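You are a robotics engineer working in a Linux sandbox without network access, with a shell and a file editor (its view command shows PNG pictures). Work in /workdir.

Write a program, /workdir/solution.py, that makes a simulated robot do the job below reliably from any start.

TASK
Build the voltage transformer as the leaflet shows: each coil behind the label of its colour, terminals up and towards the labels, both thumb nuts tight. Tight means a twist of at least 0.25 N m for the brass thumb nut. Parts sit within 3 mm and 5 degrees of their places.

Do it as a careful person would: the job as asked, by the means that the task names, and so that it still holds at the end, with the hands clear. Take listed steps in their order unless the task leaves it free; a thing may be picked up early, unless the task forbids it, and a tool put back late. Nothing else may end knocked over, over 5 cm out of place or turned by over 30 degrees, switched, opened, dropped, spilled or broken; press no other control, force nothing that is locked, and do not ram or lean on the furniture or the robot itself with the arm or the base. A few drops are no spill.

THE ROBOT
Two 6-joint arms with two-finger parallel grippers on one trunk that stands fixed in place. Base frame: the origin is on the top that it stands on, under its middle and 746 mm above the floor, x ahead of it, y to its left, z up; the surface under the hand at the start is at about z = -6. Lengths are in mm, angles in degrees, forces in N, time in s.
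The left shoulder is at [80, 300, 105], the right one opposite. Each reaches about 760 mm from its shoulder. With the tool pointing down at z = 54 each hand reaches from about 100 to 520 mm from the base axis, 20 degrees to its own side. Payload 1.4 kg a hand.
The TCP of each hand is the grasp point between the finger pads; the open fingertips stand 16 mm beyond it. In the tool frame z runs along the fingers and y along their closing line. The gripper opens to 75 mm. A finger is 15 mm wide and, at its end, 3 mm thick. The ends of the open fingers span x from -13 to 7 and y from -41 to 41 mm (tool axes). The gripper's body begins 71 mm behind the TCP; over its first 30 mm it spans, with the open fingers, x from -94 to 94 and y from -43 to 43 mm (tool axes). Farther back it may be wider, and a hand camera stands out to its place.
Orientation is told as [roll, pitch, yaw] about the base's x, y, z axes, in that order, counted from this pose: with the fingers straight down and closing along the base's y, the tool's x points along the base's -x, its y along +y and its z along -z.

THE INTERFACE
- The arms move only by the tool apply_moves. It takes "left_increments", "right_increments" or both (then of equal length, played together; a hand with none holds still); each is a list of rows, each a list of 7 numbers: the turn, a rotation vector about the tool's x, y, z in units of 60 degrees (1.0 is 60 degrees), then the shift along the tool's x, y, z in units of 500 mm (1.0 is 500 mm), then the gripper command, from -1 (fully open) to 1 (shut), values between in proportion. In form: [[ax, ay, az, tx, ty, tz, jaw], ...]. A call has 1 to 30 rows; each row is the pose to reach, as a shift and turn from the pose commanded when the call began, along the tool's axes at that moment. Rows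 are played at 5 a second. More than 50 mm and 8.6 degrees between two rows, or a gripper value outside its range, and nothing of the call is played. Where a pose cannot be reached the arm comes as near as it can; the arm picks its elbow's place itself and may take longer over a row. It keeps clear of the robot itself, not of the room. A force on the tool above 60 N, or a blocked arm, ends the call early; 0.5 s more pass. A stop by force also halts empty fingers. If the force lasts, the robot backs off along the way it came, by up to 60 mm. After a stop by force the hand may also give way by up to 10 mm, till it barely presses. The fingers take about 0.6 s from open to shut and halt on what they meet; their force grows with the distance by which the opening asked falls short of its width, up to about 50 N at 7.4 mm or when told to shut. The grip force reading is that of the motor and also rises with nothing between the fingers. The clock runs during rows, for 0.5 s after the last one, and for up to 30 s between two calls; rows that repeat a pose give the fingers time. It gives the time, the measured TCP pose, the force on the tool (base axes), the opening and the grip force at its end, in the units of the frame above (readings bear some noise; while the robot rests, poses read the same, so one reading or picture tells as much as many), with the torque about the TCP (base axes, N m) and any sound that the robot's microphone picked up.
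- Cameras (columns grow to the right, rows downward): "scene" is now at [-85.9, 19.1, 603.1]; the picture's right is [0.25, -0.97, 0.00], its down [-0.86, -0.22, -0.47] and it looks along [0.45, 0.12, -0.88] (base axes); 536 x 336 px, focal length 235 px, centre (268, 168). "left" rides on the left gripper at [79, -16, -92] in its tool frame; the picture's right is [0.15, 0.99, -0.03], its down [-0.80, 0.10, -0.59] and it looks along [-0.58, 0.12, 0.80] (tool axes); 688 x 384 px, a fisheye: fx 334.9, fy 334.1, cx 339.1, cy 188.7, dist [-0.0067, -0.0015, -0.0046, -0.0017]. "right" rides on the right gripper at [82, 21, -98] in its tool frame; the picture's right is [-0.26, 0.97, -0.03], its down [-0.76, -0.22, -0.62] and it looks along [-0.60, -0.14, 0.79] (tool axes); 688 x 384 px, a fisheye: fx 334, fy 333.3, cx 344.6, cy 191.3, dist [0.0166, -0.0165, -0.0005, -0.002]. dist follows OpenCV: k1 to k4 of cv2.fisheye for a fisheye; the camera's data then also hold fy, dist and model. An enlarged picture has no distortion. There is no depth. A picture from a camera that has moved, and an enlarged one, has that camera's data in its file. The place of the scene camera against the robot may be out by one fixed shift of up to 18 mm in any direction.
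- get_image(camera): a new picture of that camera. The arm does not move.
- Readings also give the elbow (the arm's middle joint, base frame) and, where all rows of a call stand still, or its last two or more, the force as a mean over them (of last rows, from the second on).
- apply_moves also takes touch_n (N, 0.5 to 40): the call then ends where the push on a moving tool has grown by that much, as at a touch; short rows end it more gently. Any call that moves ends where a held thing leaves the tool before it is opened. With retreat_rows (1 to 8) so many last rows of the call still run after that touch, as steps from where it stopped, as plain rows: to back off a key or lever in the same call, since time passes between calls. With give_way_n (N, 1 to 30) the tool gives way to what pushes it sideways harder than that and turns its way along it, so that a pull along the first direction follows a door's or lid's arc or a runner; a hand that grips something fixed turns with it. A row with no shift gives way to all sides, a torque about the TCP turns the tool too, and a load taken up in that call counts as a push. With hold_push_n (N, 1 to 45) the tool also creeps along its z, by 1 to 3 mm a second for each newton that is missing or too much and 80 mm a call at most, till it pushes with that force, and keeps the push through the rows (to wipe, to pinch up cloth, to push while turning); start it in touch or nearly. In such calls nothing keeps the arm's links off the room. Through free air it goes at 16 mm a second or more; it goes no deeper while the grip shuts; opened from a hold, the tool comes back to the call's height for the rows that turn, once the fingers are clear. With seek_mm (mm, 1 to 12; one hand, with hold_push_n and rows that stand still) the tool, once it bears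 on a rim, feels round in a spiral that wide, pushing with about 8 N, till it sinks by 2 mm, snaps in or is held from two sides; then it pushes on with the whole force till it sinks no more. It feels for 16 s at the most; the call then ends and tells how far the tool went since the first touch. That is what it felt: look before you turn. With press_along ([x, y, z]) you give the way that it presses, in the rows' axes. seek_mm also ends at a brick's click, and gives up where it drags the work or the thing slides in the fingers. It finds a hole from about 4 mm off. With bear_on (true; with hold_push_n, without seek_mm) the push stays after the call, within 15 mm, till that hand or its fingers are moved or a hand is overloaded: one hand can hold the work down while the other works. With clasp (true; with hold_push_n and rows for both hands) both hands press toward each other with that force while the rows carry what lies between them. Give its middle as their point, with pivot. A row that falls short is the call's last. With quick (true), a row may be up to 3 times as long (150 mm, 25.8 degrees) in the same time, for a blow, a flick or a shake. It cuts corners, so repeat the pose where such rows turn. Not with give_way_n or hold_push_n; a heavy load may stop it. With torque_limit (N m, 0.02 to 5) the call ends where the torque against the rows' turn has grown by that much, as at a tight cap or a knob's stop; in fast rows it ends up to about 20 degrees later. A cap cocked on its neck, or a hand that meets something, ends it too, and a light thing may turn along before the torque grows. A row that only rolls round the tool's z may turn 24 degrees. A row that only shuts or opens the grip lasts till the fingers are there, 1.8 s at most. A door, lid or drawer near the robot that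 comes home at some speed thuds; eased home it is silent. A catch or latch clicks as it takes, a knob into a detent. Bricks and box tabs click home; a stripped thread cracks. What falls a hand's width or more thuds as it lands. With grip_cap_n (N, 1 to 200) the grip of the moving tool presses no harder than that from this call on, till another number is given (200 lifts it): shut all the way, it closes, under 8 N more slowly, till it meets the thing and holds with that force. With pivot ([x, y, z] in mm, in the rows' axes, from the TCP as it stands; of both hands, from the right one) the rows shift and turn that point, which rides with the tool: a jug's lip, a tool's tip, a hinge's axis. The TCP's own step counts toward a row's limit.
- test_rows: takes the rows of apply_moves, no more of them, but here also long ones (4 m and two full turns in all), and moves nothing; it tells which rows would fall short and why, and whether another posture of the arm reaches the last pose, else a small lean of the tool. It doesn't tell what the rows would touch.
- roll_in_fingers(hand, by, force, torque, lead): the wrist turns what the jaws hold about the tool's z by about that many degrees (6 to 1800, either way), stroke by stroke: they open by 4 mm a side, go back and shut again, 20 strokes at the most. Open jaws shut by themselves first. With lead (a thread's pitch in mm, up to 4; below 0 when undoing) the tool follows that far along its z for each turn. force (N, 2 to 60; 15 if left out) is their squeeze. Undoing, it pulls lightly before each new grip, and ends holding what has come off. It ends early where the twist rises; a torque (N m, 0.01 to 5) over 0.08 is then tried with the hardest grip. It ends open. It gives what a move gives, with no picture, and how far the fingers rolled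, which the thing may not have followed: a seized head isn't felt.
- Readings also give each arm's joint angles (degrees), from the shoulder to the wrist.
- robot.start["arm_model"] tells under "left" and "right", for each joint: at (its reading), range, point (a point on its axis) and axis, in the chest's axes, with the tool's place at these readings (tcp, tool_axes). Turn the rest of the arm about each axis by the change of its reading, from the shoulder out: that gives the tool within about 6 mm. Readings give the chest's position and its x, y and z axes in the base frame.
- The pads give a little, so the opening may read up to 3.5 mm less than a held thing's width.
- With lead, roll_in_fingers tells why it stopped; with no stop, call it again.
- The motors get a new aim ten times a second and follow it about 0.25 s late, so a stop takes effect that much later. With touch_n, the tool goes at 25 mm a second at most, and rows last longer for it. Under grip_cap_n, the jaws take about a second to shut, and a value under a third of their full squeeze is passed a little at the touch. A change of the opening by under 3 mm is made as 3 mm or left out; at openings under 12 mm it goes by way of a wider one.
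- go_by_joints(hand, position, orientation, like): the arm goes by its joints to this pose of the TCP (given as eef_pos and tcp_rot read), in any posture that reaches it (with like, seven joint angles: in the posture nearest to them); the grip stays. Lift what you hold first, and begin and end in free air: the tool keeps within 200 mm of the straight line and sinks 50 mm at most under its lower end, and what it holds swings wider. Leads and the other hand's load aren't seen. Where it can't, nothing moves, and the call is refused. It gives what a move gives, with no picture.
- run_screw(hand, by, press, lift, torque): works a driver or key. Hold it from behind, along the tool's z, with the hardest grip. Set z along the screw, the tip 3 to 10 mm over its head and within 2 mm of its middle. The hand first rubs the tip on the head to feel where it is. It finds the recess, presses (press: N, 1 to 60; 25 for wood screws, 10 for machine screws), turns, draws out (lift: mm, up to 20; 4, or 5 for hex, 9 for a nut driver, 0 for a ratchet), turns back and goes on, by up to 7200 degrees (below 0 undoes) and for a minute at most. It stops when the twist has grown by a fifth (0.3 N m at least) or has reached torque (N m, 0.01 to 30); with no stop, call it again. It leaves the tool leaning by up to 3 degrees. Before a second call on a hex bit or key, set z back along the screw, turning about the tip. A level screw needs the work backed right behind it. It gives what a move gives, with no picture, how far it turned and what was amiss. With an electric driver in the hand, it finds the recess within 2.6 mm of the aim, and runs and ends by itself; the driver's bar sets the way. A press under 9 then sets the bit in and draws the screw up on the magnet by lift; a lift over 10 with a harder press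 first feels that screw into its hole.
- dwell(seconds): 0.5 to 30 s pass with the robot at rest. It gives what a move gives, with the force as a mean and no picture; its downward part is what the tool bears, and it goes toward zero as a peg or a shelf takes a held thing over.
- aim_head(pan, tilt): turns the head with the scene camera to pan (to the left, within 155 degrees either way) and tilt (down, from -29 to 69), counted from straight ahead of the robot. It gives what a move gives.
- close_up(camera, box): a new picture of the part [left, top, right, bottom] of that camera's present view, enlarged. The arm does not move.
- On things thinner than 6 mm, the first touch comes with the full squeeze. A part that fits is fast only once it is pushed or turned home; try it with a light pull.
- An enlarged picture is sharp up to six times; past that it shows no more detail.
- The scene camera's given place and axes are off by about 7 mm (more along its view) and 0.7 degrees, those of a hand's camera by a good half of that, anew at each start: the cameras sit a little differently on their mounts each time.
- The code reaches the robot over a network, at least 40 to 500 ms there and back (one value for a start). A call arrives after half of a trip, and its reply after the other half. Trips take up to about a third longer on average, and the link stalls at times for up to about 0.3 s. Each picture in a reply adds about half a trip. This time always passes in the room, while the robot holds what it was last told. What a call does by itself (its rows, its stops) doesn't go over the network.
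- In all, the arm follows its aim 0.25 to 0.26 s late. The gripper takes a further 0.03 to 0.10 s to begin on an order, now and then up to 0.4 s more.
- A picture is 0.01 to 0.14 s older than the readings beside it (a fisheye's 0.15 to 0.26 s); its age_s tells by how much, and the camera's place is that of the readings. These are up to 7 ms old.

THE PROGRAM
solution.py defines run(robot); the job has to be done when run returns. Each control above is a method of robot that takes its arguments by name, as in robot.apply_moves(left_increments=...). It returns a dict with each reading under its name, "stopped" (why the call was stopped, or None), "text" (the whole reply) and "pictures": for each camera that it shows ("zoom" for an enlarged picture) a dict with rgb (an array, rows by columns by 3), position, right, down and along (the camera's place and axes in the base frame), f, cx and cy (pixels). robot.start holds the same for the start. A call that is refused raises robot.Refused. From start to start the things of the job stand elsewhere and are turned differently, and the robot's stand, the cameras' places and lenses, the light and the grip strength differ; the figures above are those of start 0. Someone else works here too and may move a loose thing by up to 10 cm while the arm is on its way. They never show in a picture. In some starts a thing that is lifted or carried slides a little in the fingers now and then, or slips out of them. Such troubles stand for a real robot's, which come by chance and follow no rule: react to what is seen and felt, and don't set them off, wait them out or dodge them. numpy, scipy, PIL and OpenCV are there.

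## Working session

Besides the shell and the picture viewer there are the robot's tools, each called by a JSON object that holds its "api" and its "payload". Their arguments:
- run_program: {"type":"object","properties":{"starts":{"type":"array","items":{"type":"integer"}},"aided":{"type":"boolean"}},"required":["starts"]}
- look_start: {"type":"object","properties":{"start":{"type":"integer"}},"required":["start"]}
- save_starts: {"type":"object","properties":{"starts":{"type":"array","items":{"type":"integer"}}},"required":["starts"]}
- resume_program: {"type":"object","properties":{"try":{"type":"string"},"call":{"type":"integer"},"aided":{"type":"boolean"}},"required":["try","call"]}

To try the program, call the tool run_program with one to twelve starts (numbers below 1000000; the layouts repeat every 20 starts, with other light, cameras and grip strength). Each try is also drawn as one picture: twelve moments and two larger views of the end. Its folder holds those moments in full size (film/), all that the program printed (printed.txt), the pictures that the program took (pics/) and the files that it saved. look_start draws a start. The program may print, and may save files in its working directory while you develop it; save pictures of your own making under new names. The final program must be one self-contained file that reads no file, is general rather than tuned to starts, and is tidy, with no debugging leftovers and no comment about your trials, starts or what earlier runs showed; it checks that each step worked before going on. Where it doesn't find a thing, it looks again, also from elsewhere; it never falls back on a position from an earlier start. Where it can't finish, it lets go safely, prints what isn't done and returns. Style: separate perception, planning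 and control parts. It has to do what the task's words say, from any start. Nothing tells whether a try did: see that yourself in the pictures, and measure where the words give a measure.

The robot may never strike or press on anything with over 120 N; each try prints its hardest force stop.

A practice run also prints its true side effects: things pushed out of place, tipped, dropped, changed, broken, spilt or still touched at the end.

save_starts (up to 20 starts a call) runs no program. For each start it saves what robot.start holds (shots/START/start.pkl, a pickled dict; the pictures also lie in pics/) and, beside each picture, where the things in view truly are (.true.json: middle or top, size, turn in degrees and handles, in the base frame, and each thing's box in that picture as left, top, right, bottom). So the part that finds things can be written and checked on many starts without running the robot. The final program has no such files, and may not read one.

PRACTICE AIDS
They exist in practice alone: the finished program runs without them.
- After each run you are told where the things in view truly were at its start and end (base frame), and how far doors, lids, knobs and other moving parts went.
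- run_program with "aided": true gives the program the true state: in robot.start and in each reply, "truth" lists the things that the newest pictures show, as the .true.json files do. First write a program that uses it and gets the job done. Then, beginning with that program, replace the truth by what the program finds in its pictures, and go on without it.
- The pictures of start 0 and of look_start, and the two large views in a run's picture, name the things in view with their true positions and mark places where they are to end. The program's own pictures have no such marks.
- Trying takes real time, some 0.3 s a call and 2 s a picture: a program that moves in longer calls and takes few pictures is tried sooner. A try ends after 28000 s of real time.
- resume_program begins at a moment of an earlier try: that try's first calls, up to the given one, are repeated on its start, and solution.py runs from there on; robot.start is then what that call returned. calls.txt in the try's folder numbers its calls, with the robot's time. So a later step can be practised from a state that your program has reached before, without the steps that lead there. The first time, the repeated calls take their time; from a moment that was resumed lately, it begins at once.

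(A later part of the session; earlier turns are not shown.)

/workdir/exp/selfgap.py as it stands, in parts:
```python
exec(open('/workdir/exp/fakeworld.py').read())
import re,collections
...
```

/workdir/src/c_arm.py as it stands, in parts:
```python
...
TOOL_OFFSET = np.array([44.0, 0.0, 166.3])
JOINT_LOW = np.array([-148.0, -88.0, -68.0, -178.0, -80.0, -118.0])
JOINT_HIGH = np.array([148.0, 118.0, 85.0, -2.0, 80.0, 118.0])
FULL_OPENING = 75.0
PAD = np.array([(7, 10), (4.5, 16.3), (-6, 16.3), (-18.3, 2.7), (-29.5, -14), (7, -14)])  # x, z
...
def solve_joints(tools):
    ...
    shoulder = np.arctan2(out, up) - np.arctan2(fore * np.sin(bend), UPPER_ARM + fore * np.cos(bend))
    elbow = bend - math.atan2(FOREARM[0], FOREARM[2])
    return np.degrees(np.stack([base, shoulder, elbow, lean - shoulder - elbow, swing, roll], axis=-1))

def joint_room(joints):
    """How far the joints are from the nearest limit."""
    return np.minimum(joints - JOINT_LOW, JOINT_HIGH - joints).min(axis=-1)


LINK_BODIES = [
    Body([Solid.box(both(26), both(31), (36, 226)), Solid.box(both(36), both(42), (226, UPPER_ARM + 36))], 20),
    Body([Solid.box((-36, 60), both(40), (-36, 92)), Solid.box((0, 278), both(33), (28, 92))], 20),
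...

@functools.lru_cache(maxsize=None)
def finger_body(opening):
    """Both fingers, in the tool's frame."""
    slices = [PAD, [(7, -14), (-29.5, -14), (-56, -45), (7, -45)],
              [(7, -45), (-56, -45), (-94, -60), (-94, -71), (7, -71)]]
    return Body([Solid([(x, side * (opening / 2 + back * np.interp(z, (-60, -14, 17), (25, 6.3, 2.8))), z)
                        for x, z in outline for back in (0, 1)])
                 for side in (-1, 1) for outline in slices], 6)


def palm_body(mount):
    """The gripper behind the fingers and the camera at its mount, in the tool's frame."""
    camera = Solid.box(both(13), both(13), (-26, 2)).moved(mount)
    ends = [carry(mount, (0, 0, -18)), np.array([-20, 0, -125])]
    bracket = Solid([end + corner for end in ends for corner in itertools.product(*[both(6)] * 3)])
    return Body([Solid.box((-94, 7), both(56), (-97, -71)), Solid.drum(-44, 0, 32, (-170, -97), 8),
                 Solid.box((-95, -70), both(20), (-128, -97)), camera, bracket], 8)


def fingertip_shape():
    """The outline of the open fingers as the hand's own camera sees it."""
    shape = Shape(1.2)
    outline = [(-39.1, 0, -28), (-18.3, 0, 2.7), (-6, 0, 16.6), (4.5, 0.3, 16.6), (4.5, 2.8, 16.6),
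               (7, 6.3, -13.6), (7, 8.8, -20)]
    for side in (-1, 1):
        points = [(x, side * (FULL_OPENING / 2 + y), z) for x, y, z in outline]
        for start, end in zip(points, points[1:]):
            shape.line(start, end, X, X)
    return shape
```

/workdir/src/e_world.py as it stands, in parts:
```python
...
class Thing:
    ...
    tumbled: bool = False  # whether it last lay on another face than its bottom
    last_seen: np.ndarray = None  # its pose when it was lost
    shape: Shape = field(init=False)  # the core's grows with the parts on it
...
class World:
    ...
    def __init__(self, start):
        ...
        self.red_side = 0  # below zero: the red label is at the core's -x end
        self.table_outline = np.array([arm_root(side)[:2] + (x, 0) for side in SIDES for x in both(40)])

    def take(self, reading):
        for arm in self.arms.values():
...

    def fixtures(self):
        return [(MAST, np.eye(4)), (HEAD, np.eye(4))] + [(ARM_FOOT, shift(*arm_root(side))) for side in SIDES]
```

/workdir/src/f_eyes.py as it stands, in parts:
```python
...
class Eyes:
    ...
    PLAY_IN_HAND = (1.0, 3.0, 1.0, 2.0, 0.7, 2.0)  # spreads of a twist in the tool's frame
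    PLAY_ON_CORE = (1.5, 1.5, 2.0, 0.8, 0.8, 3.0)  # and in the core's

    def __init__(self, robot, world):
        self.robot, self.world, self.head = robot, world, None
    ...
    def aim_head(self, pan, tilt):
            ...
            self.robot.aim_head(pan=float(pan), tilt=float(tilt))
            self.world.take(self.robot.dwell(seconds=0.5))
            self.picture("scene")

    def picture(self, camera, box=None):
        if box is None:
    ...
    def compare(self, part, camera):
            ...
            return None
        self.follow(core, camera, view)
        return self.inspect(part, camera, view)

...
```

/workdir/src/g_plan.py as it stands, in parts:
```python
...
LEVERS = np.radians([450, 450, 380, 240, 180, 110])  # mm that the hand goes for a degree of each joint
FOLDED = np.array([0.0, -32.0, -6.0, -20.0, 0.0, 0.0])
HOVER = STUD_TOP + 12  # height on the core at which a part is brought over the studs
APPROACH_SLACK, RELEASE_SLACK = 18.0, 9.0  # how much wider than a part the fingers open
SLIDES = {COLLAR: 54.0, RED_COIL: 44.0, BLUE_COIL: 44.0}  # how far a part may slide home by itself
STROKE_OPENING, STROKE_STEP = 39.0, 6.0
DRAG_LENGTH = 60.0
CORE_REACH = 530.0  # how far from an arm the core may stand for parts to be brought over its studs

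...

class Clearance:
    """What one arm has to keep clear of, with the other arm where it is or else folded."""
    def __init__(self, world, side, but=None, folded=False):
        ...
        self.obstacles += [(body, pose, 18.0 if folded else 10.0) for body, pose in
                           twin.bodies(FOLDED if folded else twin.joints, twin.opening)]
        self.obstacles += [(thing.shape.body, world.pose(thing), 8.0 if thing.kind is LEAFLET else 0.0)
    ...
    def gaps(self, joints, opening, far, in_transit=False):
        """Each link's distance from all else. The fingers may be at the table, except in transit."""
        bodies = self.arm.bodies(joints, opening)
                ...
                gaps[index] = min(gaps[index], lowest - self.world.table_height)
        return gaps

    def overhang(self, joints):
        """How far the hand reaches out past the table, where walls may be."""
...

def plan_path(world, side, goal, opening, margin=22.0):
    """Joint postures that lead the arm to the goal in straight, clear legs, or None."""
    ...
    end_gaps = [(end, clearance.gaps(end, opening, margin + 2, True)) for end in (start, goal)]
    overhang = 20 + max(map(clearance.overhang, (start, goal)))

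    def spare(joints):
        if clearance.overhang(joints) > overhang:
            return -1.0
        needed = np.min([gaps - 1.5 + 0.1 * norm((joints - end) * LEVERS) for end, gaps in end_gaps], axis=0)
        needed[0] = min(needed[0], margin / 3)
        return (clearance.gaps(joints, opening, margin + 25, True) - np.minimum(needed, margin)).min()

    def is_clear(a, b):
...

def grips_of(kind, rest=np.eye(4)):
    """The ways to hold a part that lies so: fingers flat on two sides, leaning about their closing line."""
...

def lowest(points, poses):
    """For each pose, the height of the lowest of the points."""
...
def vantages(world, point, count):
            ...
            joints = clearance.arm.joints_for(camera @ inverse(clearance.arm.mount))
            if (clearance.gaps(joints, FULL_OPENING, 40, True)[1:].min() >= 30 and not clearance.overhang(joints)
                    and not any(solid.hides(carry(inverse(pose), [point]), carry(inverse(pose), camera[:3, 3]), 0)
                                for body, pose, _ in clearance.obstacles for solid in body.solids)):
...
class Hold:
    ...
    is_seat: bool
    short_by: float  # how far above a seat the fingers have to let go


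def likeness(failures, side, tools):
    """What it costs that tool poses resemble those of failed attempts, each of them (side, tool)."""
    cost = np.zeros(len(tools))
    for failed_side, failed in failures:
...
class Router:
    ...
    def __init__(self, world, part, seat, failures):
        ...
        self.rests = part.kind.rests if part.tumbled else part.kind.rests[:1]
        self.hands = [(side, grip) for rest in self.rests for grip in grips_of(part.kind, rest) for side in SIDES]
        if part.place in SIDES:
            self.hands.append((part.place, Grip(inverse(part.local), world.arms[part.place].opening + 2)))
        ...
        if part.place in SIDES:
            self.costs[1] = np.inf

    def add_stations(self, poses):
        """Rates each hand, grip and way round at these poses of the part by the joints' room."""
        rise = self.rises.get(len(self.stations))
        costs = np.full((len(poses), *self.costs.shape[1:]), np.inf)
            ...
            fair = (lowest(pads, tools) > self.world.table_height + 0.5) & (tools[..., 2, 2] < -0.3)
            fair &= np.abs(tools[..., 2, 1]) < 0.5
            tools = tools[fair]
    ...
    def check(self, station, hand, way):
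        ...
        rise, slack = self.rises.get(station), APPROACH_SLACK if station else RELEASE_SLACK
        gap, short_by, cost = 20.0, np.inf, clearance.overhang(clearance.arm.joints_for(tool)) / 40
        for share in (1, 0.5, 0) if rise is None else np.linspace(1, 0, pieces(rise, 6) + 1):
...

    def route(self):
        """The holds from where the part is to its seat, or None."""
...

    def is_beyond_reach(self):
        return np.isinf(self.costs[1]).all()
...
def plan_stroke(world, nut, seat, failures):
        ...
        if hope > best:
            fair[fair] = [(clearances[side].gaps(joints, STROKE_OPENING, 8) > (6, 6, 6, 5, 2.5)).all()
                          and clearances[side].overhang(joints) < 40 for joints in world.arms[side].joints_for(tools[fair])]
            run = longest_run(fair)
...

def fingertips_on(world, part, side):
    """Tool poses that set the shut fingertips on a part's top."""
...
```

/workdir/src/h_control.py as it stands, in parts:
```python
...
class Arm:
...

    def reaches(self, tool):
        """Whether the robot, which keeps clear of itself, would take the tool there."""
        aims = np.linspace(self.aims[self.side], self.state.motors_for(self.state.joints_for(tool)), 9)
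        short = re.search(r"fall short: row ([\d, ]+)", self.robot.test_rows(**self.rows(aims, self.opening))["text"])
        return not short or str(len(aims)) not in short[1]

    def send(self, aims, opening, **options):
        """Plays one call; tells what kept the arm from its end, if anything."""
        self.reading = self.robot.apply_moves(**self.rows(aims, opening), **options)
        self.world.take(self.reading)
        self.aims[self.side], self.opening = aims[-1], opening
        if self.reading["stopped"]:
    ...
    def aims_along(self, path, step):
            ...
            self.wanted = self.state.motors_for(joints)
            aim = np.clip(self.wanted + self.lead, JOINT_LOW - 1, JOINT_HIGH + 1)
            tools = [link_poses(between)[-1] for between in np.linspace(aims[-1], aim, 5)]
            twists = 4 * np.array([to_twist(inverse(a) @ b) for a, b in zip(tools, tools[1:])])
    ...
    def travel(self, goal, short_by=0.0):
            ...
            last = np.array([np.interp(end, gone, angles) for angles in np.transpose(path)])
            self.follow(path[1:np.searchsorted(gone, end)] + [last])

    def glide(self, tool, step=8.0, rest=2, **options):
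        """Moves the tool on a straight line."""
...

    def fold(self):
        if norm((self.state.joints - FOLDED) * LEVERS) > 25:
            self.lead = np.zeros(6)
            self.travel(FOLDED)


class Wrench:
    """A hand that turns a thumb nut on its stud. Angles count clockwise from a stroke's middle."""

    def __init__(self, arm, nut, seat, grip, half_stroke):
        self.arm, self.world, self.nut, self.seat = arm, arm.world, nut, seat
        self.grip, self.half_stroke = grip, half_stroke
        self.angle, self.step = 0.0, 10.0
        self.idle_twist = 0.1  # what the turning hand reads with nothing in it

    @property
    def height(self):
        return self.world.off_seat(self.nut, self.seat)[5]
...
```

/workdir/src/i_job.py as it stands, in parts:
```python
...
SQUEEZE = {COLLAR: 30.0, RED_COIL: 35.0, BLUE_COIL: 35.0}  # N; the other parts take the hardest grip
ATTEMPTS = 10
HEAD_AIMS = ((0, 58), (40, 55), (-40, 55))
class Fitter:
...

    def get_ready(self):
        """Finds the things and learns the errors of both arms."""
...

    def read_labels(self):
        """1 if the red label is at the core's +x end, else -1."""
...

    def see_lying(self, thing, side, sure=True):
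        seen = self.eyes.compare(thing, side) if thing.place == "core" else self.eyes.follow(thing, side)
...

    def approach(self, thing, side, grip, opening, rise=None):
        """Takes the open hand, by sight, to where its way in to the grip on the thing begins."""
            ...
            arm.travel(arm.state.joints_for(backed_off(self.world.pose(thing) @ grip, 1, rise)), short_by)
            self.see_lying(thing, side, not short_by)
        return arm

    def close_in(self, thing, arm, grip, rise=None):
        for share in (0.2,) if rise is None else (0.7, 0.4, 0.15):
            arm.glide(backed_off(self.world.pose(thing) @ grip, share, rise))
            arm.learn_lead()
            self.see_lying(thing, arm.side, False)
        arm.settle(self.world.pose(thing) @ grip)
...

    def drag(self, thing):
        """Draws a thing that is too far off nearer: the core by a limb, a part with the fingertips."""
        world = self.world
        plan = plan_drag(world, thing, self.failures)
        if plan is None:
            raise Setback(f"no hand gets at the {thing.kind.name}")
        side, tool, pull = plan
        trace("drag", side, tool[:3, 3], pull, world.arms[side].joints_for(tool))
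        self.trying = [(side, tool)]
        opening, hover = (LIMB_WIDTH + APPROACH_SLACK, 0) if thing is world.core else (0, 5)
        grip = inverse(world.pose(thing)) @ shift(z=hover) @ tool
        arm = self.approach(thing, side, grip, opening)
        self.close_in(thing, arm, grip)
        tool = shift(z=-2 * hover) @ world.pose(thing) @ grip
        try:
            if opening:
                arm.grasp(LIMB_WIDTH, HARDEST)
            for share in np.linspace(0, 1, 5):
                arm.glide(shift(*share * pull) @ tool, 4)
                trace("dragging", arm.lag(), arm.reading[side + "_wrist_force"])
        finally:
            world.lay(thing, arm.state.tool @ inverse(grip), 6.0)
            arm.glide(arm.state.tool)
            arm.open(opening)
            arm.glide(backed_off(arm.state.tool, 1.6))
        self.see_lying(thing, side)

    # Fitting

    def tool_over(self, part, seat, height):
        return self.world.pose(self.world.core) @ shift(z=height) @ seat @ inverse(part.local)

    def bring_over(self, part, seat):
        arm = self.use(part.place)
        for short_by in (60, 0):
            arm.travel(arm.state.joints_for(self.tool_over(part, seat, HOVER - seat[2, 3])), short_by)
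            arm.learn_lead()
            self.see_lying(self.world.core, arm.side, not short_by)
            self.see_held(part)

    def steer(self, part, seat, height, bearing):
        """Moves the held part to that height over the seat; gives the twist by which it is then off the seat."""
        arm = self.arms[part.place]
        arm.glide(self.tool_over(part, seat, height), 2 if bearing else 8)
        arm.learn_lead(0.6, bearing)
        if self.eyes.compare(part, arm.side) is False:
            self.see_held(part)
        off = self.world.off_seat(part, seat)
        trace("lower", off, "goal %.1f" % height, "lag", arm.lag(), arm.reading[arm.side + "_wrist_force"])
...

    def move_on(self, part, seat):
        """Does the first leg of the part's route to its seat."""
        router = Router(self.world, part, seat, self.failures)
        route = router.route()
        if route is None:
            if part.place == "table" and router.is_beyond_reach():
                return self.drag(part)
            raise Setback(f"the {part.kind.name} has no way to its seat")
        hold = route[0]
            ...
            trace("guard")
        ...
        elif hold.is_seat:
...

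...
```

```bash
cd /workdir && cp -r src /workdir/exp/src_024 && cat > /tmp/e.py <<'E'
exec(open('/workdir/exp/ed.py').read())
# ---- arm limits
between('c_arm','JOINT_LOW = ','FULL_OPENING =','''JOINT_LOW = np.array([-147.7, -87.7, -74.0, -177.7, -84.0, -117.7])
JOINT_HIGH = np.array([147.7, 117.7, 84.7, -2.3, 84.0, 117.7])
STRAIGHT_ELBOW = -math.degrees(math.atan2(FOREARM[0], FOREARM[2]))
''')
sub('c_arm','elbow = bend - math.atan2(FOREARM[0], FOREARM[2])','elbow = bend + math.radians(STRAIGHT_ELBOW)')
between('c_arm','def joint_room(joints):','LINK_BODIES','''def joint_room(joints):
    """How far the joints are from the nearest limit. Towards full stretch, 2.5 mm count as a degree."""
    return np.minimum(np.minimum(joints - JOINT_LOW, JOINT_HIGH - joints).min(axis=-1),
                      (joints[..., 2] - STRAIGHT_ELBOW) ** 2 / 128)


''')
# ---- walls
sub('e_world','''for side in SIDES for x in both(40)])
''','''for side in SIDES for x in both(40)])
        self.walls = []  # each as (direction, distance)
''')
sub('e_world','''    def fixtures(self):''','''    def place_walls(self):
        """The table stands in a corner: of a wall behind the leaflet and a cabinet to its right."""
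        angle = cv2.minAreaRect(self.table_outline.astype(np.float32))[2]
        angle += 90 * round((heading(self.pose(self.leaflet)[:3, 0]) - angle) / 90)
        self.walls = [(direction, (self.table_outline @ direction[:2]).max() + 25)
                      for direction in turn(angle * Z)[:3, :2].T]

    def wall_gap(self, bodies):
        return min((distance - direction @ pose[:3, 3] - (body.points @ (direction @ pose[:3, :3])).max()
                    for direction, distance in self.walls for body, pose in bodies), default=np.inf)

    def fixtures(self):''')
sub('e_world','''    last_seen: np.ndarray''','''    loose: bool = False  # whether it isn't known how it sits in the fingers
    last_seen: np.ndarray''')
sub('g_plan','''FOLDED = np.array([0.0, -32.0, -6.0, -20.0, 0.0, 0.0])
''','''FOLDED = [np.array([base, -back, back - 38.0, -20, 0, 0]) for base in (0, 20, -20) for back in (32, 24, 16)]
''')
sub('g_plan','''class Clearance:''','''def folded_posture(world, side):
    """The posture in which the arm is out of the way, and off the walls."""
    return max(FOLDED, key=lambda joints: min(35, world.wall_gap(world.arms[side].bodies(joints, FULL_OPENING))))


class Clearance:''')
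sub('g_plan','twin.bodies(FOLDED if folded else twin.joints, twin.opening)]','twin.bodies(folded_posture(world, twin.side) if folded else twin.joints, twin.opening)]')
sub('g_plan','''"""Each link's distance from all else. The fingers may be at the table, except in transit."""''','''"""Each link's distance from all else, then the arm's from the walls. The fingers may be at
        the table, except in transit."""''')
between('g_plan','''        return gaps

    def overhang''','def plan_path','''        return np.r_[gaps, min(far, self.world.wall_gap(bodies))]


''')
sub('g_plan','''    overhang = 20 + max(map(clearance.overhang, (start, goal)))
''','')
sub('g_plan','''        if clearance.overhang(joints) > overhang:
            return -1.0
''','')
sub('g_plan',' >= 30 and not clearance.overhang(joints)\n',' >= 30\n')
sub('g_plan','gap, short_by, cost = 20.0, np.inf, clearance.overhang(clearance.arm.joints_for(tool)) / 40','gap, short_by, cost = 20.0, np.inf, 0.0')
sub('g_plan','''> (6, 6, 6, 5, 2.5)).all()
                          and clearances[side].overhang(joints) < 40 for joints''','''> (6, 6, 6, 5, 2.5, 6)).all()
                          for joints''')
# ---- grips
between('g_plan','def grips_of(','def lowest(','''def grips_of(kind, rest=np.eye(4), slanting=False):
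    """The ways to hold a part that lies so: fingers on two sides, tilted about their closing line.
    In a slanting grip that line isn't level, which gets a part out of a tight corner."""
    corners = kind.shape.body.points
    corners = carry(rest, corners[corners[:, 2] <= COIL_HEIGHT])
    low, high = corners.min(axis=0), corners.max(axis=0)
    foot = inverse(rest) @ shift(*(low + high)[:2] / 2)
    spots = np.mgrid[-30:8:0.5, -14:17:0.5].reshape(2, -1).T
    sides = ConvexHull(PAD).equations
    pad = np.insert(spots[(spots @ sides[:, :2].T + sides[:, 2] <= 0.2).all(axis=1)], 1, 0, axis=1)
    grips = []
    for yaw in range(0, 360 // kind.symmetry if abs(rest[2, 2]) > 0.5 else 360, 90):
        length, width = (high - low)[[1, 0] if yaw % 180 else [0, 1]]
        steepest = min(18.0, math.degrees((high[2] - 5) / (width + APPROACH_SLACK / 2)))
        if not 20 < width < FULL_OPENING - 12 or (slanting and steepest < 6):
            continue
        for slant, tilt, aside in itertools.product(both(steepest) if slanting else (0,),
                                                    range(-48, 67, 12 if slanting else 6),
                                                    (0, *both(0.28 * length)) if kind in LIGHT_PARTS else (0,)):
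            lean = turn(slant * X) @ turn(-tilt * Y) @ DOWN
            points = carry(lean, pad)
            height = max(1.5 + abs(lean[2, 1]) * (width + APPROACH_SLACK) / 2, high[2] - 22) - points[:, 2].min()
            x, y, _ = points[points[:, 2] + height < high[2]].mean(axis=0)
            grips.append(Grip(foot @ turn(yaw * Z) @ shift(aside - x, -y, height) @ lean, width,
                              (tilt / 50) ** 2 + abs(aside) / 30))
    return grips


''')
sub('g_plan','''STROKE_OPENING, STROKE_STEP''','''LIGHT_PARTS = (COLLAR, BAR)  # these may be held off their middle
STROKE_OPENING, STROKE_STEP''')
sub('g_plan','''        self.hands = [(side, grip) for rest in self.rests for grip in grips_of(part.kind, rest) for side in SIDES]
''','''        self.hands = [(side, grip) for rest in self.rests for slanting in (False, True)
                      for grip in grips_of(part.kind, rest, slanting) for side in SIDES]
''')
sub('g_plan','''            self.costs[1] = np.inf

''','''            self.costs[1] = np.inf
            if part.loose:
                self.costs[0, -1] = np.inf

''')
sub('g_plan','fair &= np.abs(tools[..., 2, 1]) < 0.5','fair &= np.abs(tools[..., 2, 1]) < (0.5 if self.stations else 0.1)')
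between('g_plan','    def route(self):','    def is_beyond_reach','''    def next_hold(self, is_allowed):
        """The first hold of the best route that begins with an allowed one, or None."""
        while True:
            route = self.cheapest()
            cost = sum(self.costs[stop] for stop in route)
            unchecked = [stop for stop in route if stop not in self.short_by]
            if cost > self.REGRIP_COST and len(self.stations) == 2:
                self.add_free_spots()
            elif cost == np.inf:
                return None
            elif unchecked:
                self.check(*min(unchecked))
            elif is_allowed(self.hold(*route[0])):
                trace("route", self.part.kind.name, round(cost, 1), len(self.short_by), [(self.hands[h][0], self.stations[s][:2, 3].round(), round(angle_between(self.hands[h][1].pose[:3, 0], Z) - 90), round(self.costs[s, h, w], 1), round(self.short_by[s, h, w]), round(angle_between(self.hands[h][1].pose[:3, 1], Z) - 90)) for s, h, w in route])
                return self.hold(*route[0])
            else:
                self.costs[route[0]] = np.inf

''')
sub('g_plan','''    short_by: float  # how far above a seat the fingers have to let go
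''','''    short_by: float  # how far above a seat the fingers have to let go

    @property
    def tool(self):
        return self.pose @ shift(z=self.short_by) @ self.grip.pose
''')
between('g_plan','def fingertips_on(',None,'''@functools.lru_cache(maxsize=None)
def hooks(height):
    """Tool poses that put a flat side of the shut fingertips behind a part of that height, whose
    far side is at the origin and faces +x; and what each costs for being tight or shallow."""
    points = np.vstack([solid.ribs(1.0) for solid in finger_body(0).solids])
    tools, costs = [], []
    for tilt, roll, ease in itertools.product(range(-30, 64, 3), range(0, 360, 90), (1.0, 0.5, 0.0)):
        lean = turn(-tilt * Y) @ turn(roll * Z) @ DOWN
        fingers = carry(lean, points)
        z = np.interp(ease, (0, 1), (0.65 * height, max(2.5, 0.3 * height))) - fingers[:, 2].min()
        beside = fingers[fingers[:, 2] + z < height]
        tools.append(shift(1 + 6 * ease - beside[:, 0].min(), -beside[:, 1].mean(), z) @ lean)
        costs.append(3 * (1 - ease) + (tilt / 50) ** 2 + (0 if roll % 180 else 2))
    return np.array(tools), np.array(costs)


def drag_holds(world, thing, pull):
    """Tool poses in which a hand can draw the thing that way, and their costs. The bare core is
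    held by the top of a limb, which is as wide as the yoke."""
    pose = world.pose(thing)
    if thing is world.core:
        return np.array([pose @ shift(x, 0, LIMB_TOP - YOKE_HEIGHT) @ turn(yaw * Z) @ grip.pose
                         for grip in grips_of(YOKE) for x in both(LIMB_X) for yaw in range(0, 360, 90)]), 0.0
    frame = world.on_table(*carry(pose, thing.shape.body.middle)[:2], heading(-pull))
    outline = carry(inverse(frame) @ pose, thing.shape.body.points)
    tools, costs = hooks(round(outline[:, 2].max()))
    return frame @ shift(outline[np.abs(outline[:, 1]) < 25, 0].max()) @ tools, costs


def plan_drags(world, thing, failures):
    """Ways to draw a thing towards the middle of the arms' range, the best first: (side, tool pose, shift)."""
    outline, is_core = carry(world.pose(thing), thing.shape.body.points[::3]), thing is world.core
    options = []
    for (side, arm), slant in itertools.product(world.arms.items(), range(-60, 61, 6)):
        pull = DRAG_LENGTH * turn((heading((300, 150 * SIDES[side], 0) - outline.mean(axis=0)) + slant) * Z)[:3, 0]
        lane = free_radius(world, thing, np.vstack([outline + k * pull / 3 for k in (1, 2, 3)])[:, :2]).min()
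        tools, costs = drag_holds(world, thing, pull)
        rooms = room_at(arm, np.array([tools, backed_off(tools), shift(*pull) @ tools])).min(axis=0)
        costs = (costs + 4 * np.exp(-rooms.clip(0) / 5) + likeness(failures, side, tools)
                 + 4 * math.exp(-max(lane, 0) / 15) + abs(slant) / 40)
        fair = (rooms > 0.8) & (lane > 3) & (lowest(arm.palm.points, tools) > world.table_height + 4)
        options += [(cost, side, tool, pull) for cost, tool in zip(costs[fair], tools[fair])]
    clearances = {side: Clearance(world, side, None if is_core else thing, folded=True) for side in SIDES}
    opening = LIMB_WIDTH + APPROACH_SLACK if is_core else 0
    options.sort(key=lambda option: option[0])
    for needed, (_, side, tool, pull) in itertools.product((5, (-2, 3, 3, 3, 3, 3)), options):
        poses = [tool, backed_off(tool)] + [shift(*k * pull / 2) @ tool for k in (1, 2) if not is_core]
        if all((clearances[side].gaps(joints, opening, 8) > needed).all()
               for joints in world.arms[side].joints_for(np.array(poses))):
            yield side, tool, pull
''')
sub('g_plan','CORE_REACH = 530.0','CORE_REACH = 500.0')
# ---- eyes
sub('f_eyes','''        self.follow(core, camera, view)
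        return self.inspect(part, camera, view)''','''        self.world.belief.loosen(core, self.NUDGE)
        return self.follow(core, camera, view) and self.inspect(part, camera, view)''')
sub('f_eyes','''  # and in the core's
''','''  # and in the core's
    NUDGE = (0, 0, 0.1, 0.15, 0.15, 0)  # and of the core itself, each time that it is worked on
''')
sub('f_eyes','''    def picture(self, camera, box=None):''','''    def survey_table(self):
        """Looks all round for the table's edges."""
        for pan in range(-150, 151, 60):
            TableMap(self.world, "scene", [self.aim_head(pan, 50)])

    def picture(self, camera, box=None):''')
sub('f_eyes','''            self.world.take(self.robot.dwell(seconds=0.5))
            self.picture("scene")''','''            self.world.take(self.robot.dwell(seconds=0.5))
        return self.picture("scene")''')
# ---- control
between('h_control','    def reaches(self, tool):','    def send(','''    def reaches(self, tool):
        """Whether the robot, which keeps clear of itself, would take the tool there and a little to all sides."""
        tools = np.array([backed_off(tool)] + [shift(*4 * way) @ tool for way in (X, Y, -X, -Y)])
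        ends = self.state.motors_for(self.state.joints_for(tools)).clip(JOINT_LOW, JOINT_HIGH)
        aims = np.vstack([np.linspace(self.aims[self.side], ends[0], 12), ends[1:]])
        text = self.robot.test_rows(**self.rows(aims, self.opening))["text"]
        short = re.search(r"fall short: row ([\\d, ]+)", text)
        if short: trace("guard", self.side, ends[1].round(), text[:130])
        return not short or int(short[1].split(",")[-1]) <= 12

''')
sub('h_control','''            aim = np.clip(self.wanted + self.lead, JOINT_LOW - 1, JOINT_HIGH + 1)
''','''            if joint_room(self.wanted) < -2 or joints[2] < STRAIGHT_ELBOW + 0.1:
                raise NoPath("that is out of the arm's reach")
            aim = np.clip(self.wanted + self.lead, JOINT_LOW, JOINT_HIGH)
''')
sub('h_control','''            self.follow(path[1:np.searchsorted(gone, end)] + [last])
''','''            self.follow(path[1:np.searchsorted(gone, end)] + [last])
            trace("travel lag", self.lag())
''')
between('h_control','    def fold(self):','class Wrench','''    def fold(self):
        """Takes the arm out of the way. As rows count from the last command, that is then set anew."""
        goal = folded_posture(self.world, self.side)
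        if norm((self.state.joints - goal) * LEVERS) < 25:
            return
        self.lead = np.zeros(6)
        self.travel(goal)
        tool = shift(*arm_root(self.side)) @ link_poses(self.aims[self.side])[-1] @ DOWN
        with contextlib.suppress(self.robot.Refused):
            self.reading = self.robot.go_by_joints(
                hand=self.side, position=tool[:3, 3].tolist(), like=self.reading[self.side + "_joint angles"],
                orientation=Rotation.from_matrix(tool[:3, :3]).as_euler("xyz", degrees=True).tolist())
            self.world.take(self.reading)
            trace("resync", self.lag(), self.reading["stopped"])


''')
# ---- job
sub('i_job','ATTEMPTS = 10','ATTEMPTS = 12')
between('i_job','    def get_ready(self):','    def read_labels','''    def survey(self):
        """Finds what the arms have to keep clear of, before they move."""
        self.eyes.search("scene")
        self.eyes.survey_table()
        if not self.world.leaflet.place:
            self.look_round(False)
        self.eyes.aim_head(*HEAD_AIMS[0])
        for side in SIDES:
            self.eyes.measure_mount(side)
            self.take_bearings(side)

    def leave_start(self):
        """Folds the arms. A hand that is close to the leaflet first slides out along it."""
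        world = self.world
        for side, arm in self.arms.items():
            tool = arm.state.tool
            if world.leaflet.place and arm.state.palm.gap(tool, LEAFLET.shape.body, world.pose(world.leaflet), 50) < 50:
                along = world.pose(world.leaflet)[:3, 0]
                arm.glide(shift(*110 * along * np.sign(along @ (arm_root(side) - tool[:3, 3]))) @ tool, 15, 0)
            arm.fold()

    def get_ready(self):
        """Finds the things and learns the errors of both arms; tells on which side the red label is."""
        world = self.world
        world.place_walls()
        self.leave_start()
        self.look_round(False)
        world.place_walls()
        if not world.core.place:
            self.find(world.core)
        for side, arm in self.arms.items():
            toward = np.clip(heading(world.pose(world.core)[:3, 3] - arm_root(side)), -50, 50)
            for wrist in ((-15, 20, 35), (-25, -20, -35)):
                joints = np.array([toward, -15, 0, *wrist])
                with contextlib.suppress(NoPath):
                    if Clearance(world, side).gaps(joints, FULL_OPENING, 20, True).min() > 10:
                        arm.travel(joints)
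                        self.take_bearings(side)
                        if world.lost():
                            self.eyes.search(side)
            arm.fold()
        return self.read_labels()

''')
sub('e_world','''to its right."""
''','''to its right."""
        if self.walls or not self.leaflet.place:
            return
''')
between('i_job','    def see_lying(','    def approach(','''    def see_lying(self, thing, camera, sure=True):
        """Checks that the thing is where it was; tells whether the camera can see it."""
        seen = self.eyes.compare(thing, camera) if thing.place == "core" else self.eyes.follow(thing, camera)
        if seen is False:
            self.world.lose(thing)
            raise Setback(f"the {thing.kind.name} isn't where it was")
        if seen is None and sure:
            raise Setback(f"the {camera} camera can't see the {thing.kind.name}")
        return bool(seen)

    def see_held(self, part):
        part.loose = not any(self.eyes.inspect(part, part.place, play=play) for play in (1, 3))
        if part.loose:
            raise Setback(f"it can't be seen how the {part.kind.name} sits in the fingers")

''')
sub('i_job','''            arm.glide(backed_off(self.world.pose(thing) @ grip, share, rise))
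            arm.learn_lead()
''','''            arm.settle(backed_off(self.world.pose(thing) @ grip, share, rise), 3.0)
''')
sub('i_job','''            self.see_lying(thing, side, not short_by)
        return arm''','''            self.see_lying(thing, side, not short_by)
        arm.learn_lead()
        return arm''')
between('i_job','    def drag(self, thing):','    # Fitting','''    def drag(self, thing):
        """Draws a thing that is out of reach over the table: the core by a limb, a part from behind."""
        world = self.world
        for side, tool, pull in itertools.islice(plan_drags(world, thing, self.failures), 150):
            if all(map(self.use(side).reaches, (tool, shift(*pull) @ tool))):
                break
        else:
            raise Setback(f"no hand gets at the {thing.kind.name}")
        trace("drag", side, tool[:3, 3], pull, world.arms[side].joints_for(tool))
        self.trying = [(side, tool)]
        opening = LIMB_WIDTH + APPROACH_SLACK if thing is world.core else 0
        grip = inverse(world.pose(thing)) @ tool
        arm = self.approach(thing, side, grip, opening)
        self.close_in(thing, arm, grip)
        tool = world.pose(thing) @ grip
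        try:
            if opening:
                arm.grasp(LIMB_WIDTH, HARDEST)
            for share in np.linspace(0, 1, 7)[1:]:
                arm.glide(shift(*share * pull) @ tool, 4)
                trace("dragging", arm.lag(), arm.reading[side + "_wrist_force"])
                if not opening:
                    arm.learn_lead(0.5)
        finally:
            world.lay(thing, arm.state.tool @ inverse(grip), 8.0)
            if opening:
                arm.glide(arm.state.tool)
                arm.open(opening)
            arm.glide(backed_off(arm.state.tool, 1.6, None if opening else 25))
        self.see_lying(thing, side)

''')
between('i_job','    def bring_over(','    def steer(','''    def bring_over(self, part, seat):
        """Takes the held part over the studs. Where it hides the core from the hand, the head checks both."""
        arm, core, height = self.use(part.place), self.world.core, HOVER - seat[2, 3]
        for short_by in (60, 0):
            arm.travel(arm.state.joints_for(self.tool_over(part, seat, height)), short_by)
            arm.learn_lead()
            self.see_held(part)
            if not self.see_lying(core, arm.side, False):
                self.see_lying(core, "scene", False)
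                self.eyes.follow(part, "scene")
        arm.settle(self.tool_over(part, seat, height), 4.0)

''')
sub('i_job','''        if self.eyes.compare(part, arm.side) is False:
            self.see_held(part)
''','''        if not self.eyes.compare(part, arm.side):
            self.see_held(part)
            self.see_lying(self.world.core, arm.side, bearing)
''')
between('i_job','    def move_on(','    def stand_clear','''    def move_on(self, part, seat):
        """Does the first leg of the part's route to its seat."""
        router = Router(self.world, part, seat, self.failures)
        hold = router.next_hold(lambda hold: self.use(hold.side).reaches(hold.tool))
        if hold is None:
            if part.place == "table" and router.is_beyond_reach():
                return self.drag(part)
            raise Setback(f"the {part.kind.name} has no way to its seat")
        self.trying = [(hold.side, hold.pose @ hold.grip.pose)]
        if part.place not in SIDES:
            self.pick(part, hold)
        elif hold.is_seat:
            self.put_on(part, hold)
        else:
            self.set_down(part, hold)

    def fit(self, part, seat):
        world = self.world
        checkpoint(self, "fit", part.kind, seat)
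        self.take_stock()
        if part.place and world.lost():
            self.eyes.search("scene")
        for _ in range(12):
            self.advance(part, seat)
            if part not in world.things:
                return
        raise Setback("it gets no further")

    def persist(self, task, step, *arguments):
        """Does a step, anew after each setback."""
        self.failures = []
        for _ in range(ATTEMPTS):
            self.trying = []
            try:
                return step(*arguments)
            except (Setback, self.robot.Refused) as setback:
                print(f"Setback in {task}: {setback}")
                self.failures += self.trying
        raise Setback(f"{task} failed")

    def build(self):
        world = self.world
        self.survey()
        red = self.persist("getting ready", self.get_ready)
        for step in STEPS:
            seats = [(kind, shift(red * x, 0, z)) for kind, x, z in step]
            for kind, seat in sorted(seats, key=lambda item: -distance_from_arms(world.pose(world.core) @ item[1])):
                part = min((thing for thing in world.things if thing.kind is kind), key=lambda thing: not thing.place)
                self.persist(f"fitting the {kind.name}", self.fit, part, seat)

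''')
E
python3 /tmp/e.py && ./mk.sh && cat exp/lib.py | head -20
cat > exp/fakeworld.py <<'E'
exec(open('/workdir/exp/lib.py').read());exec(open('/workdir/exp/trace.py').read())
import json,glob
def fake_world(s):
    w=World(pickle.load(open(f'/workdir/shots/{s}/start.pkl','rb')))
    st=pickle.load(open(f'/workdir/shots/{s}/start.pkl','rb'))
    T=json.load(open(f'/workdir/shots/{s}/pics/000_scene.true.json'))['things']
    w.belief.reset('table',[1.],T[0]['foot_top_z'][0])
    for p in pickle.load(open(glob.glob(f'/workdir/runs/02[67]_start{s}/pano.bin')[0],'rb'))+[st['pictures']['scene']]:
        v=View(p);w.told_head=v.told_pose;TableMap(w,'scene',[v])
    for t in T:
        th=next(x for x in w.things if x.kind.name in t['name'] and not x.place);w.lay(th,true_pose(t),1.)
    w.things=[t for t in w.things if t.place];w.place_walls()
    return w
E
cat > exp/offline_route.py <<'E'
exec(open('/workdir/exp/fakeworld.py').read())
def trace(tag,name,cost,n,r): o.append('%s %.1f'%(name[:3]+name[-2:],cost)+''.join(' %s%d%s'%(a[0][0].upper(),a[2],'/%d'%a[5] if a[5] else '') for a in r[::2])+(' drop%d'%r[-1][4] if r[-1][4] else ''))
for s in sys.argv[1:]:
    w=fake_world(s);o=[];t=time.time()
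    for side,a in w.arms.items():
        tool=a.tool
        if a.palm.gap(tool, LEAFLET.shape.body, w.pose(w.leaflet), 50) < 50:
            along = w.pose(w.leaflet)[:3, 0]
            a.motors=a.motors_for(a.joints_for(shift(*110 * along * np.sign(along @ (arm_root(side) - tool[:3, 3]))) @ tool))
        F=folded_posture(w,side)
        if F is not FOLDED[0]: o.append('fold %s %s'%(side,F[:2]))
        if plan_path(w,side,F,75) is None: o.append('NOFOLD'+side)
        a.motors=F
    while distance_from_arms(w.pose(w.core))>CORE_REACH:
        d=next(plan_drags(w,w.core,[]));o.append('HAUL %s %s %s'%(d[0],w.arms[d[0]].joints_for(d[1]).round().astype(int),d[2].round()));w.lay(w.core,shift(*d[2])@w.pose(w.core),1.)
    for step in STEPS:
      for kind,x,z in sorted(step,key=lambda i:-min(norm(carry(w.pose(w.core),(i[1],0,0))-arm_root(sd)) for sd in SIDES)):
        p=next((p for p in w.things if p.kind is kind),None)
        if p is None: continue
        seat=shift(x,0,z)
        for k in range(4):
            r=Router(w,p,seat,[]).next_hold(lambda h:True)
            if r: break
            d=next(plan_drags(w,p,[]),None)
            if d is None: o.append('NONE '+kind.name);break
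            o.append('DRAG %s %s'%(d[0],w.arms[d[0]].joints_for(d[1]).round().astype(int)));w.lay(p,shift(*d[2]*.9)@w.pose(p),1.)
        w.put(p,'core',w.pose(w.core)@seat)
        if kind is NUT:
            k=plan_stroke(w,p,seat,[]);o.append('NOSTROKE' if k is None else 'st %s%d %d'%(k[0][0],angle_between(k[1][:3,0],Z)-89.5,2*k[2]))
        w.fasten(p,seat)
    print(s,'%.0fs'%(time.time()-t),re.sub(' +',' ','|'.join(o)),flush=True)
E
(OMP_NUM_THREADS=1 python3 exp/offline_route.py 5 12 13 0 1 2 3 4 6 > /tmp/r1.txt 2>&1 &  OMP_NUM_THREADS=1 python3 exp/offline_route.py 15 16 7 8 9 10 11 14 18 19 > /tmp/r2.txt 2>&1; wait); cat /tmp/r1.txt /tmp/r2.txt
```

```text
import sys,pickle,glob,time,os
for f in sorted(glob.glob('/workdir/src/*.py')): exec(compile(open(f).read(),f,'exec'))
np.set_printoptions(precision=2,suppress=True,linewidth=200,legacy="1.25")
def dots(img,px,col=(255,0,255),r=14):
    for u,v in px:
        if abs(u)<5000 and abs(v)<5000: cv2.circle(img,(int(u*16),int(v*16)),r,col,-1,cv2.LINE_AA,4)
    return img
def tile(ims,cols,fn,size=None):
    h=max(i.shape[0] for i in ims);w=max(i.shape[1] for i in ims)
    W=np.zeros((h*((len(ims)+cols-1)//cols),w*cols,3),np.uint8)
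    for k,i in enumerate(ims): W[k//cols*h:k//cols*h+i.shape[0],k%cols*w:k%cols*w+i.shape[1]]=i
    if size: W=cv2.resize(W,None,fx=size/W.shape[1],fy=size/W.shape[1],interpolation=cv2.INTER_AREA)
    cv2.imwrite(fn,W[...,::-1])
def true_pose(t): return shift(*t['centre'][:2],t['foot_top_z'][0])@turn(Z*t['yaw'])
5 5s fold left [-20. -32.]|colar 3.4 R36 drop18|colar 2.0 R42 drop12|redil 1.6 R30 R36|bluil 1.2 R36|yokke 1.2 R30|claar 1.9 R30|thuut 1.6 R24|st r30 132|DRAG right [ -4 78 -58 -75 -16 -100]|thuut 4.5 R48|st r30 144
12 7s fold left [ 0. -24.]|HAUL left [ -30 35 3 -103 11 5] [-55. 23. 0.]|HAUL left [-31 24 14 -97 11 7] [-55. 23. 0.]|HAUL left [-31 16 16 -79 9 9] [-55. 23. 0.]|DRAG right [ 9 56 -32 -55 -8 -102]|colar 4.4 R24 L30 drop23|colar 2.8 L30 drop12|redil 1.4 R12 L36|bluil 0.8 R12 L30|yokke 3.3 R42 L30|claar 2.2 L42|DRAG right [ 9 75 -52 -78 -10 -96]|thuut 4.7 R48|st l48 120|thuut 1.8 L30|st l36 132
13 6s colar 2.1 L42 drop12|colar 2.0 R42 drop12|bluil 1.0 R6 L30|redil 1.4 R48|yokke 6.7 L23/18 R30|claar 1.7 R24|thuut 1.7 L24|st l30 132|thuut 1.6 L24|st l24 132
0 5s colar 2.5 L30 drop23|colar 2.2 L36 drop18|bluil 0.9 L12 L24|redil 3.8 R24 drop34|yokke 1.0 L18|claar 2.7 L18|thuut 1.6 L24|st l30 144|thuut 1.6 L18|st l18 144
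1 5s colar 1.9 L42 drop12|colar 3.5 R30 drop23|redil 1.0 L18 L30|bluil 2.5 L42 drop11|yokke 2.5 R12|claar 2.4 R24|thuut 1.7 L30|st r12 132|thuut 1.9 R30|st r18 96
2 4s colar 2.8 R24 drop23|colar 2.3 R42 drop12|redil 2.6 R18|bluil 2.8 R18|yokke 1.3 L18 R18|claar 1.6 R24|thuut 3.0 R24|st r30 132|thuut 2.7 R42|st r30 144
3 4s fold left [-20. -32.]|colar 2.6 R30 drop12|colar 2.5 R36 drop18|redil 2.3 R36|bluil 1.4 L48|yokke 2.6 R30|claar 3.3 R18|thuut 1.7 R18|st r18 132|thuut 1.8 R30|st r18 132
4 3s colar 1.9 R42 drop12|colar 4.5 L12 drop41|bluil 1.4 R24 R42|redil 3.8 L24 drop34|yokke 2.0 R42|claar 4.0 R36|thuut 1.8 L30|st l24 120|thuut 1.8 L24|st l18 96
6 7s colar 2.4 L36 drop18|colar 2.3 R-30 drop12|redil 1.3 L30|bluil 2.6 L42|yokke 1.4 L30|claar 2.1 R-24|thuut 1.7 L24|st l18 144|thuut 1.6 R24|st l12 144
15 5s fold right [ 20. -24.]|NOFOLDright|colar 3.9 L48 drop12|colar 1.7 L-30 drop12|redil 2.4 L42 L36|bluil 1.9 L42|yokke 1.7 L30|claar 2.9 L-18|thuut 5.2 L48|st l36 132|thuut 1.7 L24|st l30 132
16 8s colar 2.2 L36 drop18|colar 1.8 L-30 drop12|redil 1.5 L36|bluil 2.1 L-18|yokke 2.0 L24|claar 2.2 R18 L24|thuut 3.4 L24|st l36 144|NONE thumb nut|st l18 144
7 6s colar 2.6 R30 drop12|colar 2.5 R30 drop23|bluil 0.8 L12 R24|redil 1.4 L30|yokke 1.1 L24|claar 1.6 R24|thuut 1.6 L24|st l18 144|thuut 1.7 R24|st l18 120
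8 5s colar 2.1 R42 drop12|colar 2.3 R42 drop12|bluil 0.9 R30|redil 1.5 R12 R-36|yokke 3.5 R12|claar 2.9 R42|thuut 2.3 R24|st r30 144|thuut 1.9 R36|st r18 144
9 5s colar 2.6 R30 drop23|colar 1.7 R-30 drop12|redil 0.8 R30|bluil 1.6 R36|yokke 4.0 R-12|claar 4.9 R42|thuut 1.6 R24|st r24 132|thuut 2.0 R36|st r18 144
10 4s colar 2.1 R42 drop12|colar 3.2 R18 drop29|redil 1.2 R24 R30|bluil 1.9 R36|yokke 1.3 R24|claar 1.8 R24|thuut 1.6 R24|st r18 144|thuut 3.0 R42|st r12 120
11 6s colar 1.9 L-24 drop12|colar 2.3 L36 drop18|bluil 3.6 R-24|redil 1.3 L18|yokke 1.5 L18|claar 2.8 R18|thuut 1.6 L24|st l12 144|thuut 1.6 R24|st l6 144
14 5s fold right [ 0. -24.]|colar 3.2 L30 drop23|colar 2.0 R42 drop12|bluil 1.2 L30|redil 0.6 R30|yokke 2.2 R48|claar 4.4 R36|thuut 1.9 L30|st l36 132|thuut 1.7 R30|st l30 132
18 6s colar 2.6 L-18 drop12|colar 2.1 L42 drop12|bluil 0.9 L24|redil 0.9 L6 L30|yokke 1.0 L18|claar 2.1 L24|thuut 1.6 L24|st l12 144|thuut 1.7 L18|st l18 144
19 4s colar 3.5 L12 drop35|colar 2.0 R42 drop12|bluil 2.6 L18 drop11|redil 1.2 R48|yokke 2.1 L6 R42|claar 2.3 R42|thuut 1.7 L18|st l12 132
```

```bash
cd /workdir && cat > /tmp/f.py <<'E'
exec(open('/workdir/exp/fakeworld.py').read())
np.set_printoptions(precision=0)
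w=fake_world(15);w.arms['left'].motors=FOLDED[0];side='right';a=w.arms[side];tool=a.tool
c=Clearance(w,side);print(c.gaps(a.joints,75,80,True))
along = w.pose(w.leaflet)[:3, 0]
a.motors=a.motors_for(a.joints_for(shift(*110 * along * np.sign(along @ (arm_root(side) - tool[:3, 3]))) @ tool))
F=folded_posture(w,side)
for j in np.linspace(a.joints,F,9): print(j,c.gaps(j,75,80,True))
w=fake_world(16)
for s in SIDES: w.arms[s].motors=folded_posture(w,s)
p=[t for t in w.things if t.kind is NUT][-1];w.things=[w.leaflet,w.core,p];print(w.pose(p)[:3,3])
arm=w.arms['left'];c=Clearance(w,'left',p,True);outline=carry(w.pose(p),p.shape.body.points)
np.set_printoptions(precision=1)
for h in range(160,205,6):
    pull=60*turn(h*Z)[:3,0];tools,costs=drag_holds(w,p,pull)
    rooms=room_at(arm, np.array([tools, backed_off(tools), shift(*pull) @ tools])).min(axis=0)
    rooms[lowest(arm.palm.points, tools) < w.table_height + 4]=-9
    k=rooms.argmax();print(h,rooms[k].round(2),costs[k].round(1),arm.joints_for(tools[k]),free_radius(w,p,(outline+pull)[:,:2]).min().round(),c.gaps(arm.joints_for(tools[k]),0,50), angle_between(tools[k][:3,2],-Z))
E
python3 /tmp/f.py
```

```text
[ 80.  47.   5.   1.  -0. -23.]
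[ -9. -18.  29. -11.   0.   8.] [ 80.  63.  29.  23.  26. -24.]
[ -5. -19.  24. -12.   0.   7.] [ 80.  80.  35.   7.   6. -18.]
[ -2. -19.  18. -13.   0.   6.] [80. 80. 60.  6. -6. -8.]
[  2. -20.  13. -14.   0.   5.] [80. 80. 80. 28.  9.  5.]
[  6. -21.   8. -15.   0.   4.] [80. 80. 80. 48.  9. 21.]
[  9. -22.   2. -16.   0.   3.] [80. 80. 80. 64.  7. 37.]
[ 13. -22.  -3. -18.   0.   2.] [80. 80. 80. 80. 29. 54.]
[ 16. -23.  -9. -19.   0.   1.] [80. 80. 80. 80. 62. 57.]
[ 20. -24. -14. -20.   0.   0.] [80. 80. 80. 80. 80. 46.]
[778. 289. -10.]
160 7.76 4.4 [  -0.5   72.3  -44.2  -85.9  -16.8 -100. ] 135.0 [-10.4  35.6  44.4   6.1  50.   50. ] 59.99999999999999
166 7.82 4.4 [ -2.   72.4 -44.1 -87.  -10.4 -96.1] 136.0 [-8.8 32.3 50.   6.1 50.  50. ] 59.99999999999999
172 6.93 4.4 [ -3.4  73.4 -46.  -86.6  -4.  -92.3] 137.0 [-7.8 26.9 50.   6.1 50.  50. ] 59.99999999999999
178 5.25 4.4 [ -4.8  75.3 -49.8 -84.7   2.4 -88.6] 139.0 [-6.9 21.8 50.   6.1 50.  50. ] 59.99999999999999
184 6.4 4.4 [  2.2  74.  -47.1 -86.1   1.6  90.9] 142.0 [-12.8  20.4  29.3   6.1  50.   50. ] 59.99999999999999
190 7.62 4.4 [  0.8  72.6 -44.5 -87.1   8.   94.6] 146.0 [-11.2  29.   36.9   6.1  50.   50. ] 59.99999999999999
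196 7.89 4.4 [ -0.7  72.3 -44.  -86.5  14.4  98.5] 150.0 [-10.2  36.4  44.6   6.1  50.   50. ] 59.99999999999999
202 7.18 4.4 [ -2.1  72.8 -45.4 -84.4  20.7 102.6] 155.0 [-8.8 31.6 50.   6.1 50.  50. ] 59.99999999999999
```

```bash
cd /workdir && cat > /tmp/e.py <<'E'
exec(open('/workdir/exp/ed.py').read())
sub('g_plan','''        needed[0] = min(needed[0], margin / 3)
''','''        needed[0] = min(needed[0], margin / 3)
        needed[-1] = min(gaps[-1] for _, gaps in end_gaps) - 6
''')
sub('g_plan','''    for needed, (_, side, tool, pull) in itertools.product((5, (-2, 3, 3, 3, 3, 3)), options):
''','''    for upper_arm, (_, side, tool, pull) in itertools.product((4, -2, -8, -12), options):
''')
sub('g_plan','opening, 8) > needed).all()','opening, 8) > (upper_arm, 4, 4, 4, 3, 4)).all()')
E
python3 /tmp/e.py; OMP_NUM_THREADS=1 python3 exp/offline_route.py 15 16; ./mk.sh
```

```text
15 5s fold right [ 20. -24.]|colar 3.9 L48 drop12|colar 1.7 L-30 drop12|redil 2.4 L42 L36|bluil 1.9 L42|yokke 1.7 L30|claar 2.9 L-18|thuut 5.2 L48|st l36 132|thuut 1.7 L24|st l30 132
16 9s colar 2.2 L36 drop18|colar 1.8 L-30 drop12|redil 1.5 L36|bluil 2.1 L-18|yokke 2.0 L24|claar 2.2 R18 L24|thuut 3.4 L24|st l36 144|DRAG left [ -3 73 -46 -87 -4 -92]|DRAG left [ -8 69 -40 -82 23 -74]|thuut 4.1 L48|st l18 144
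```

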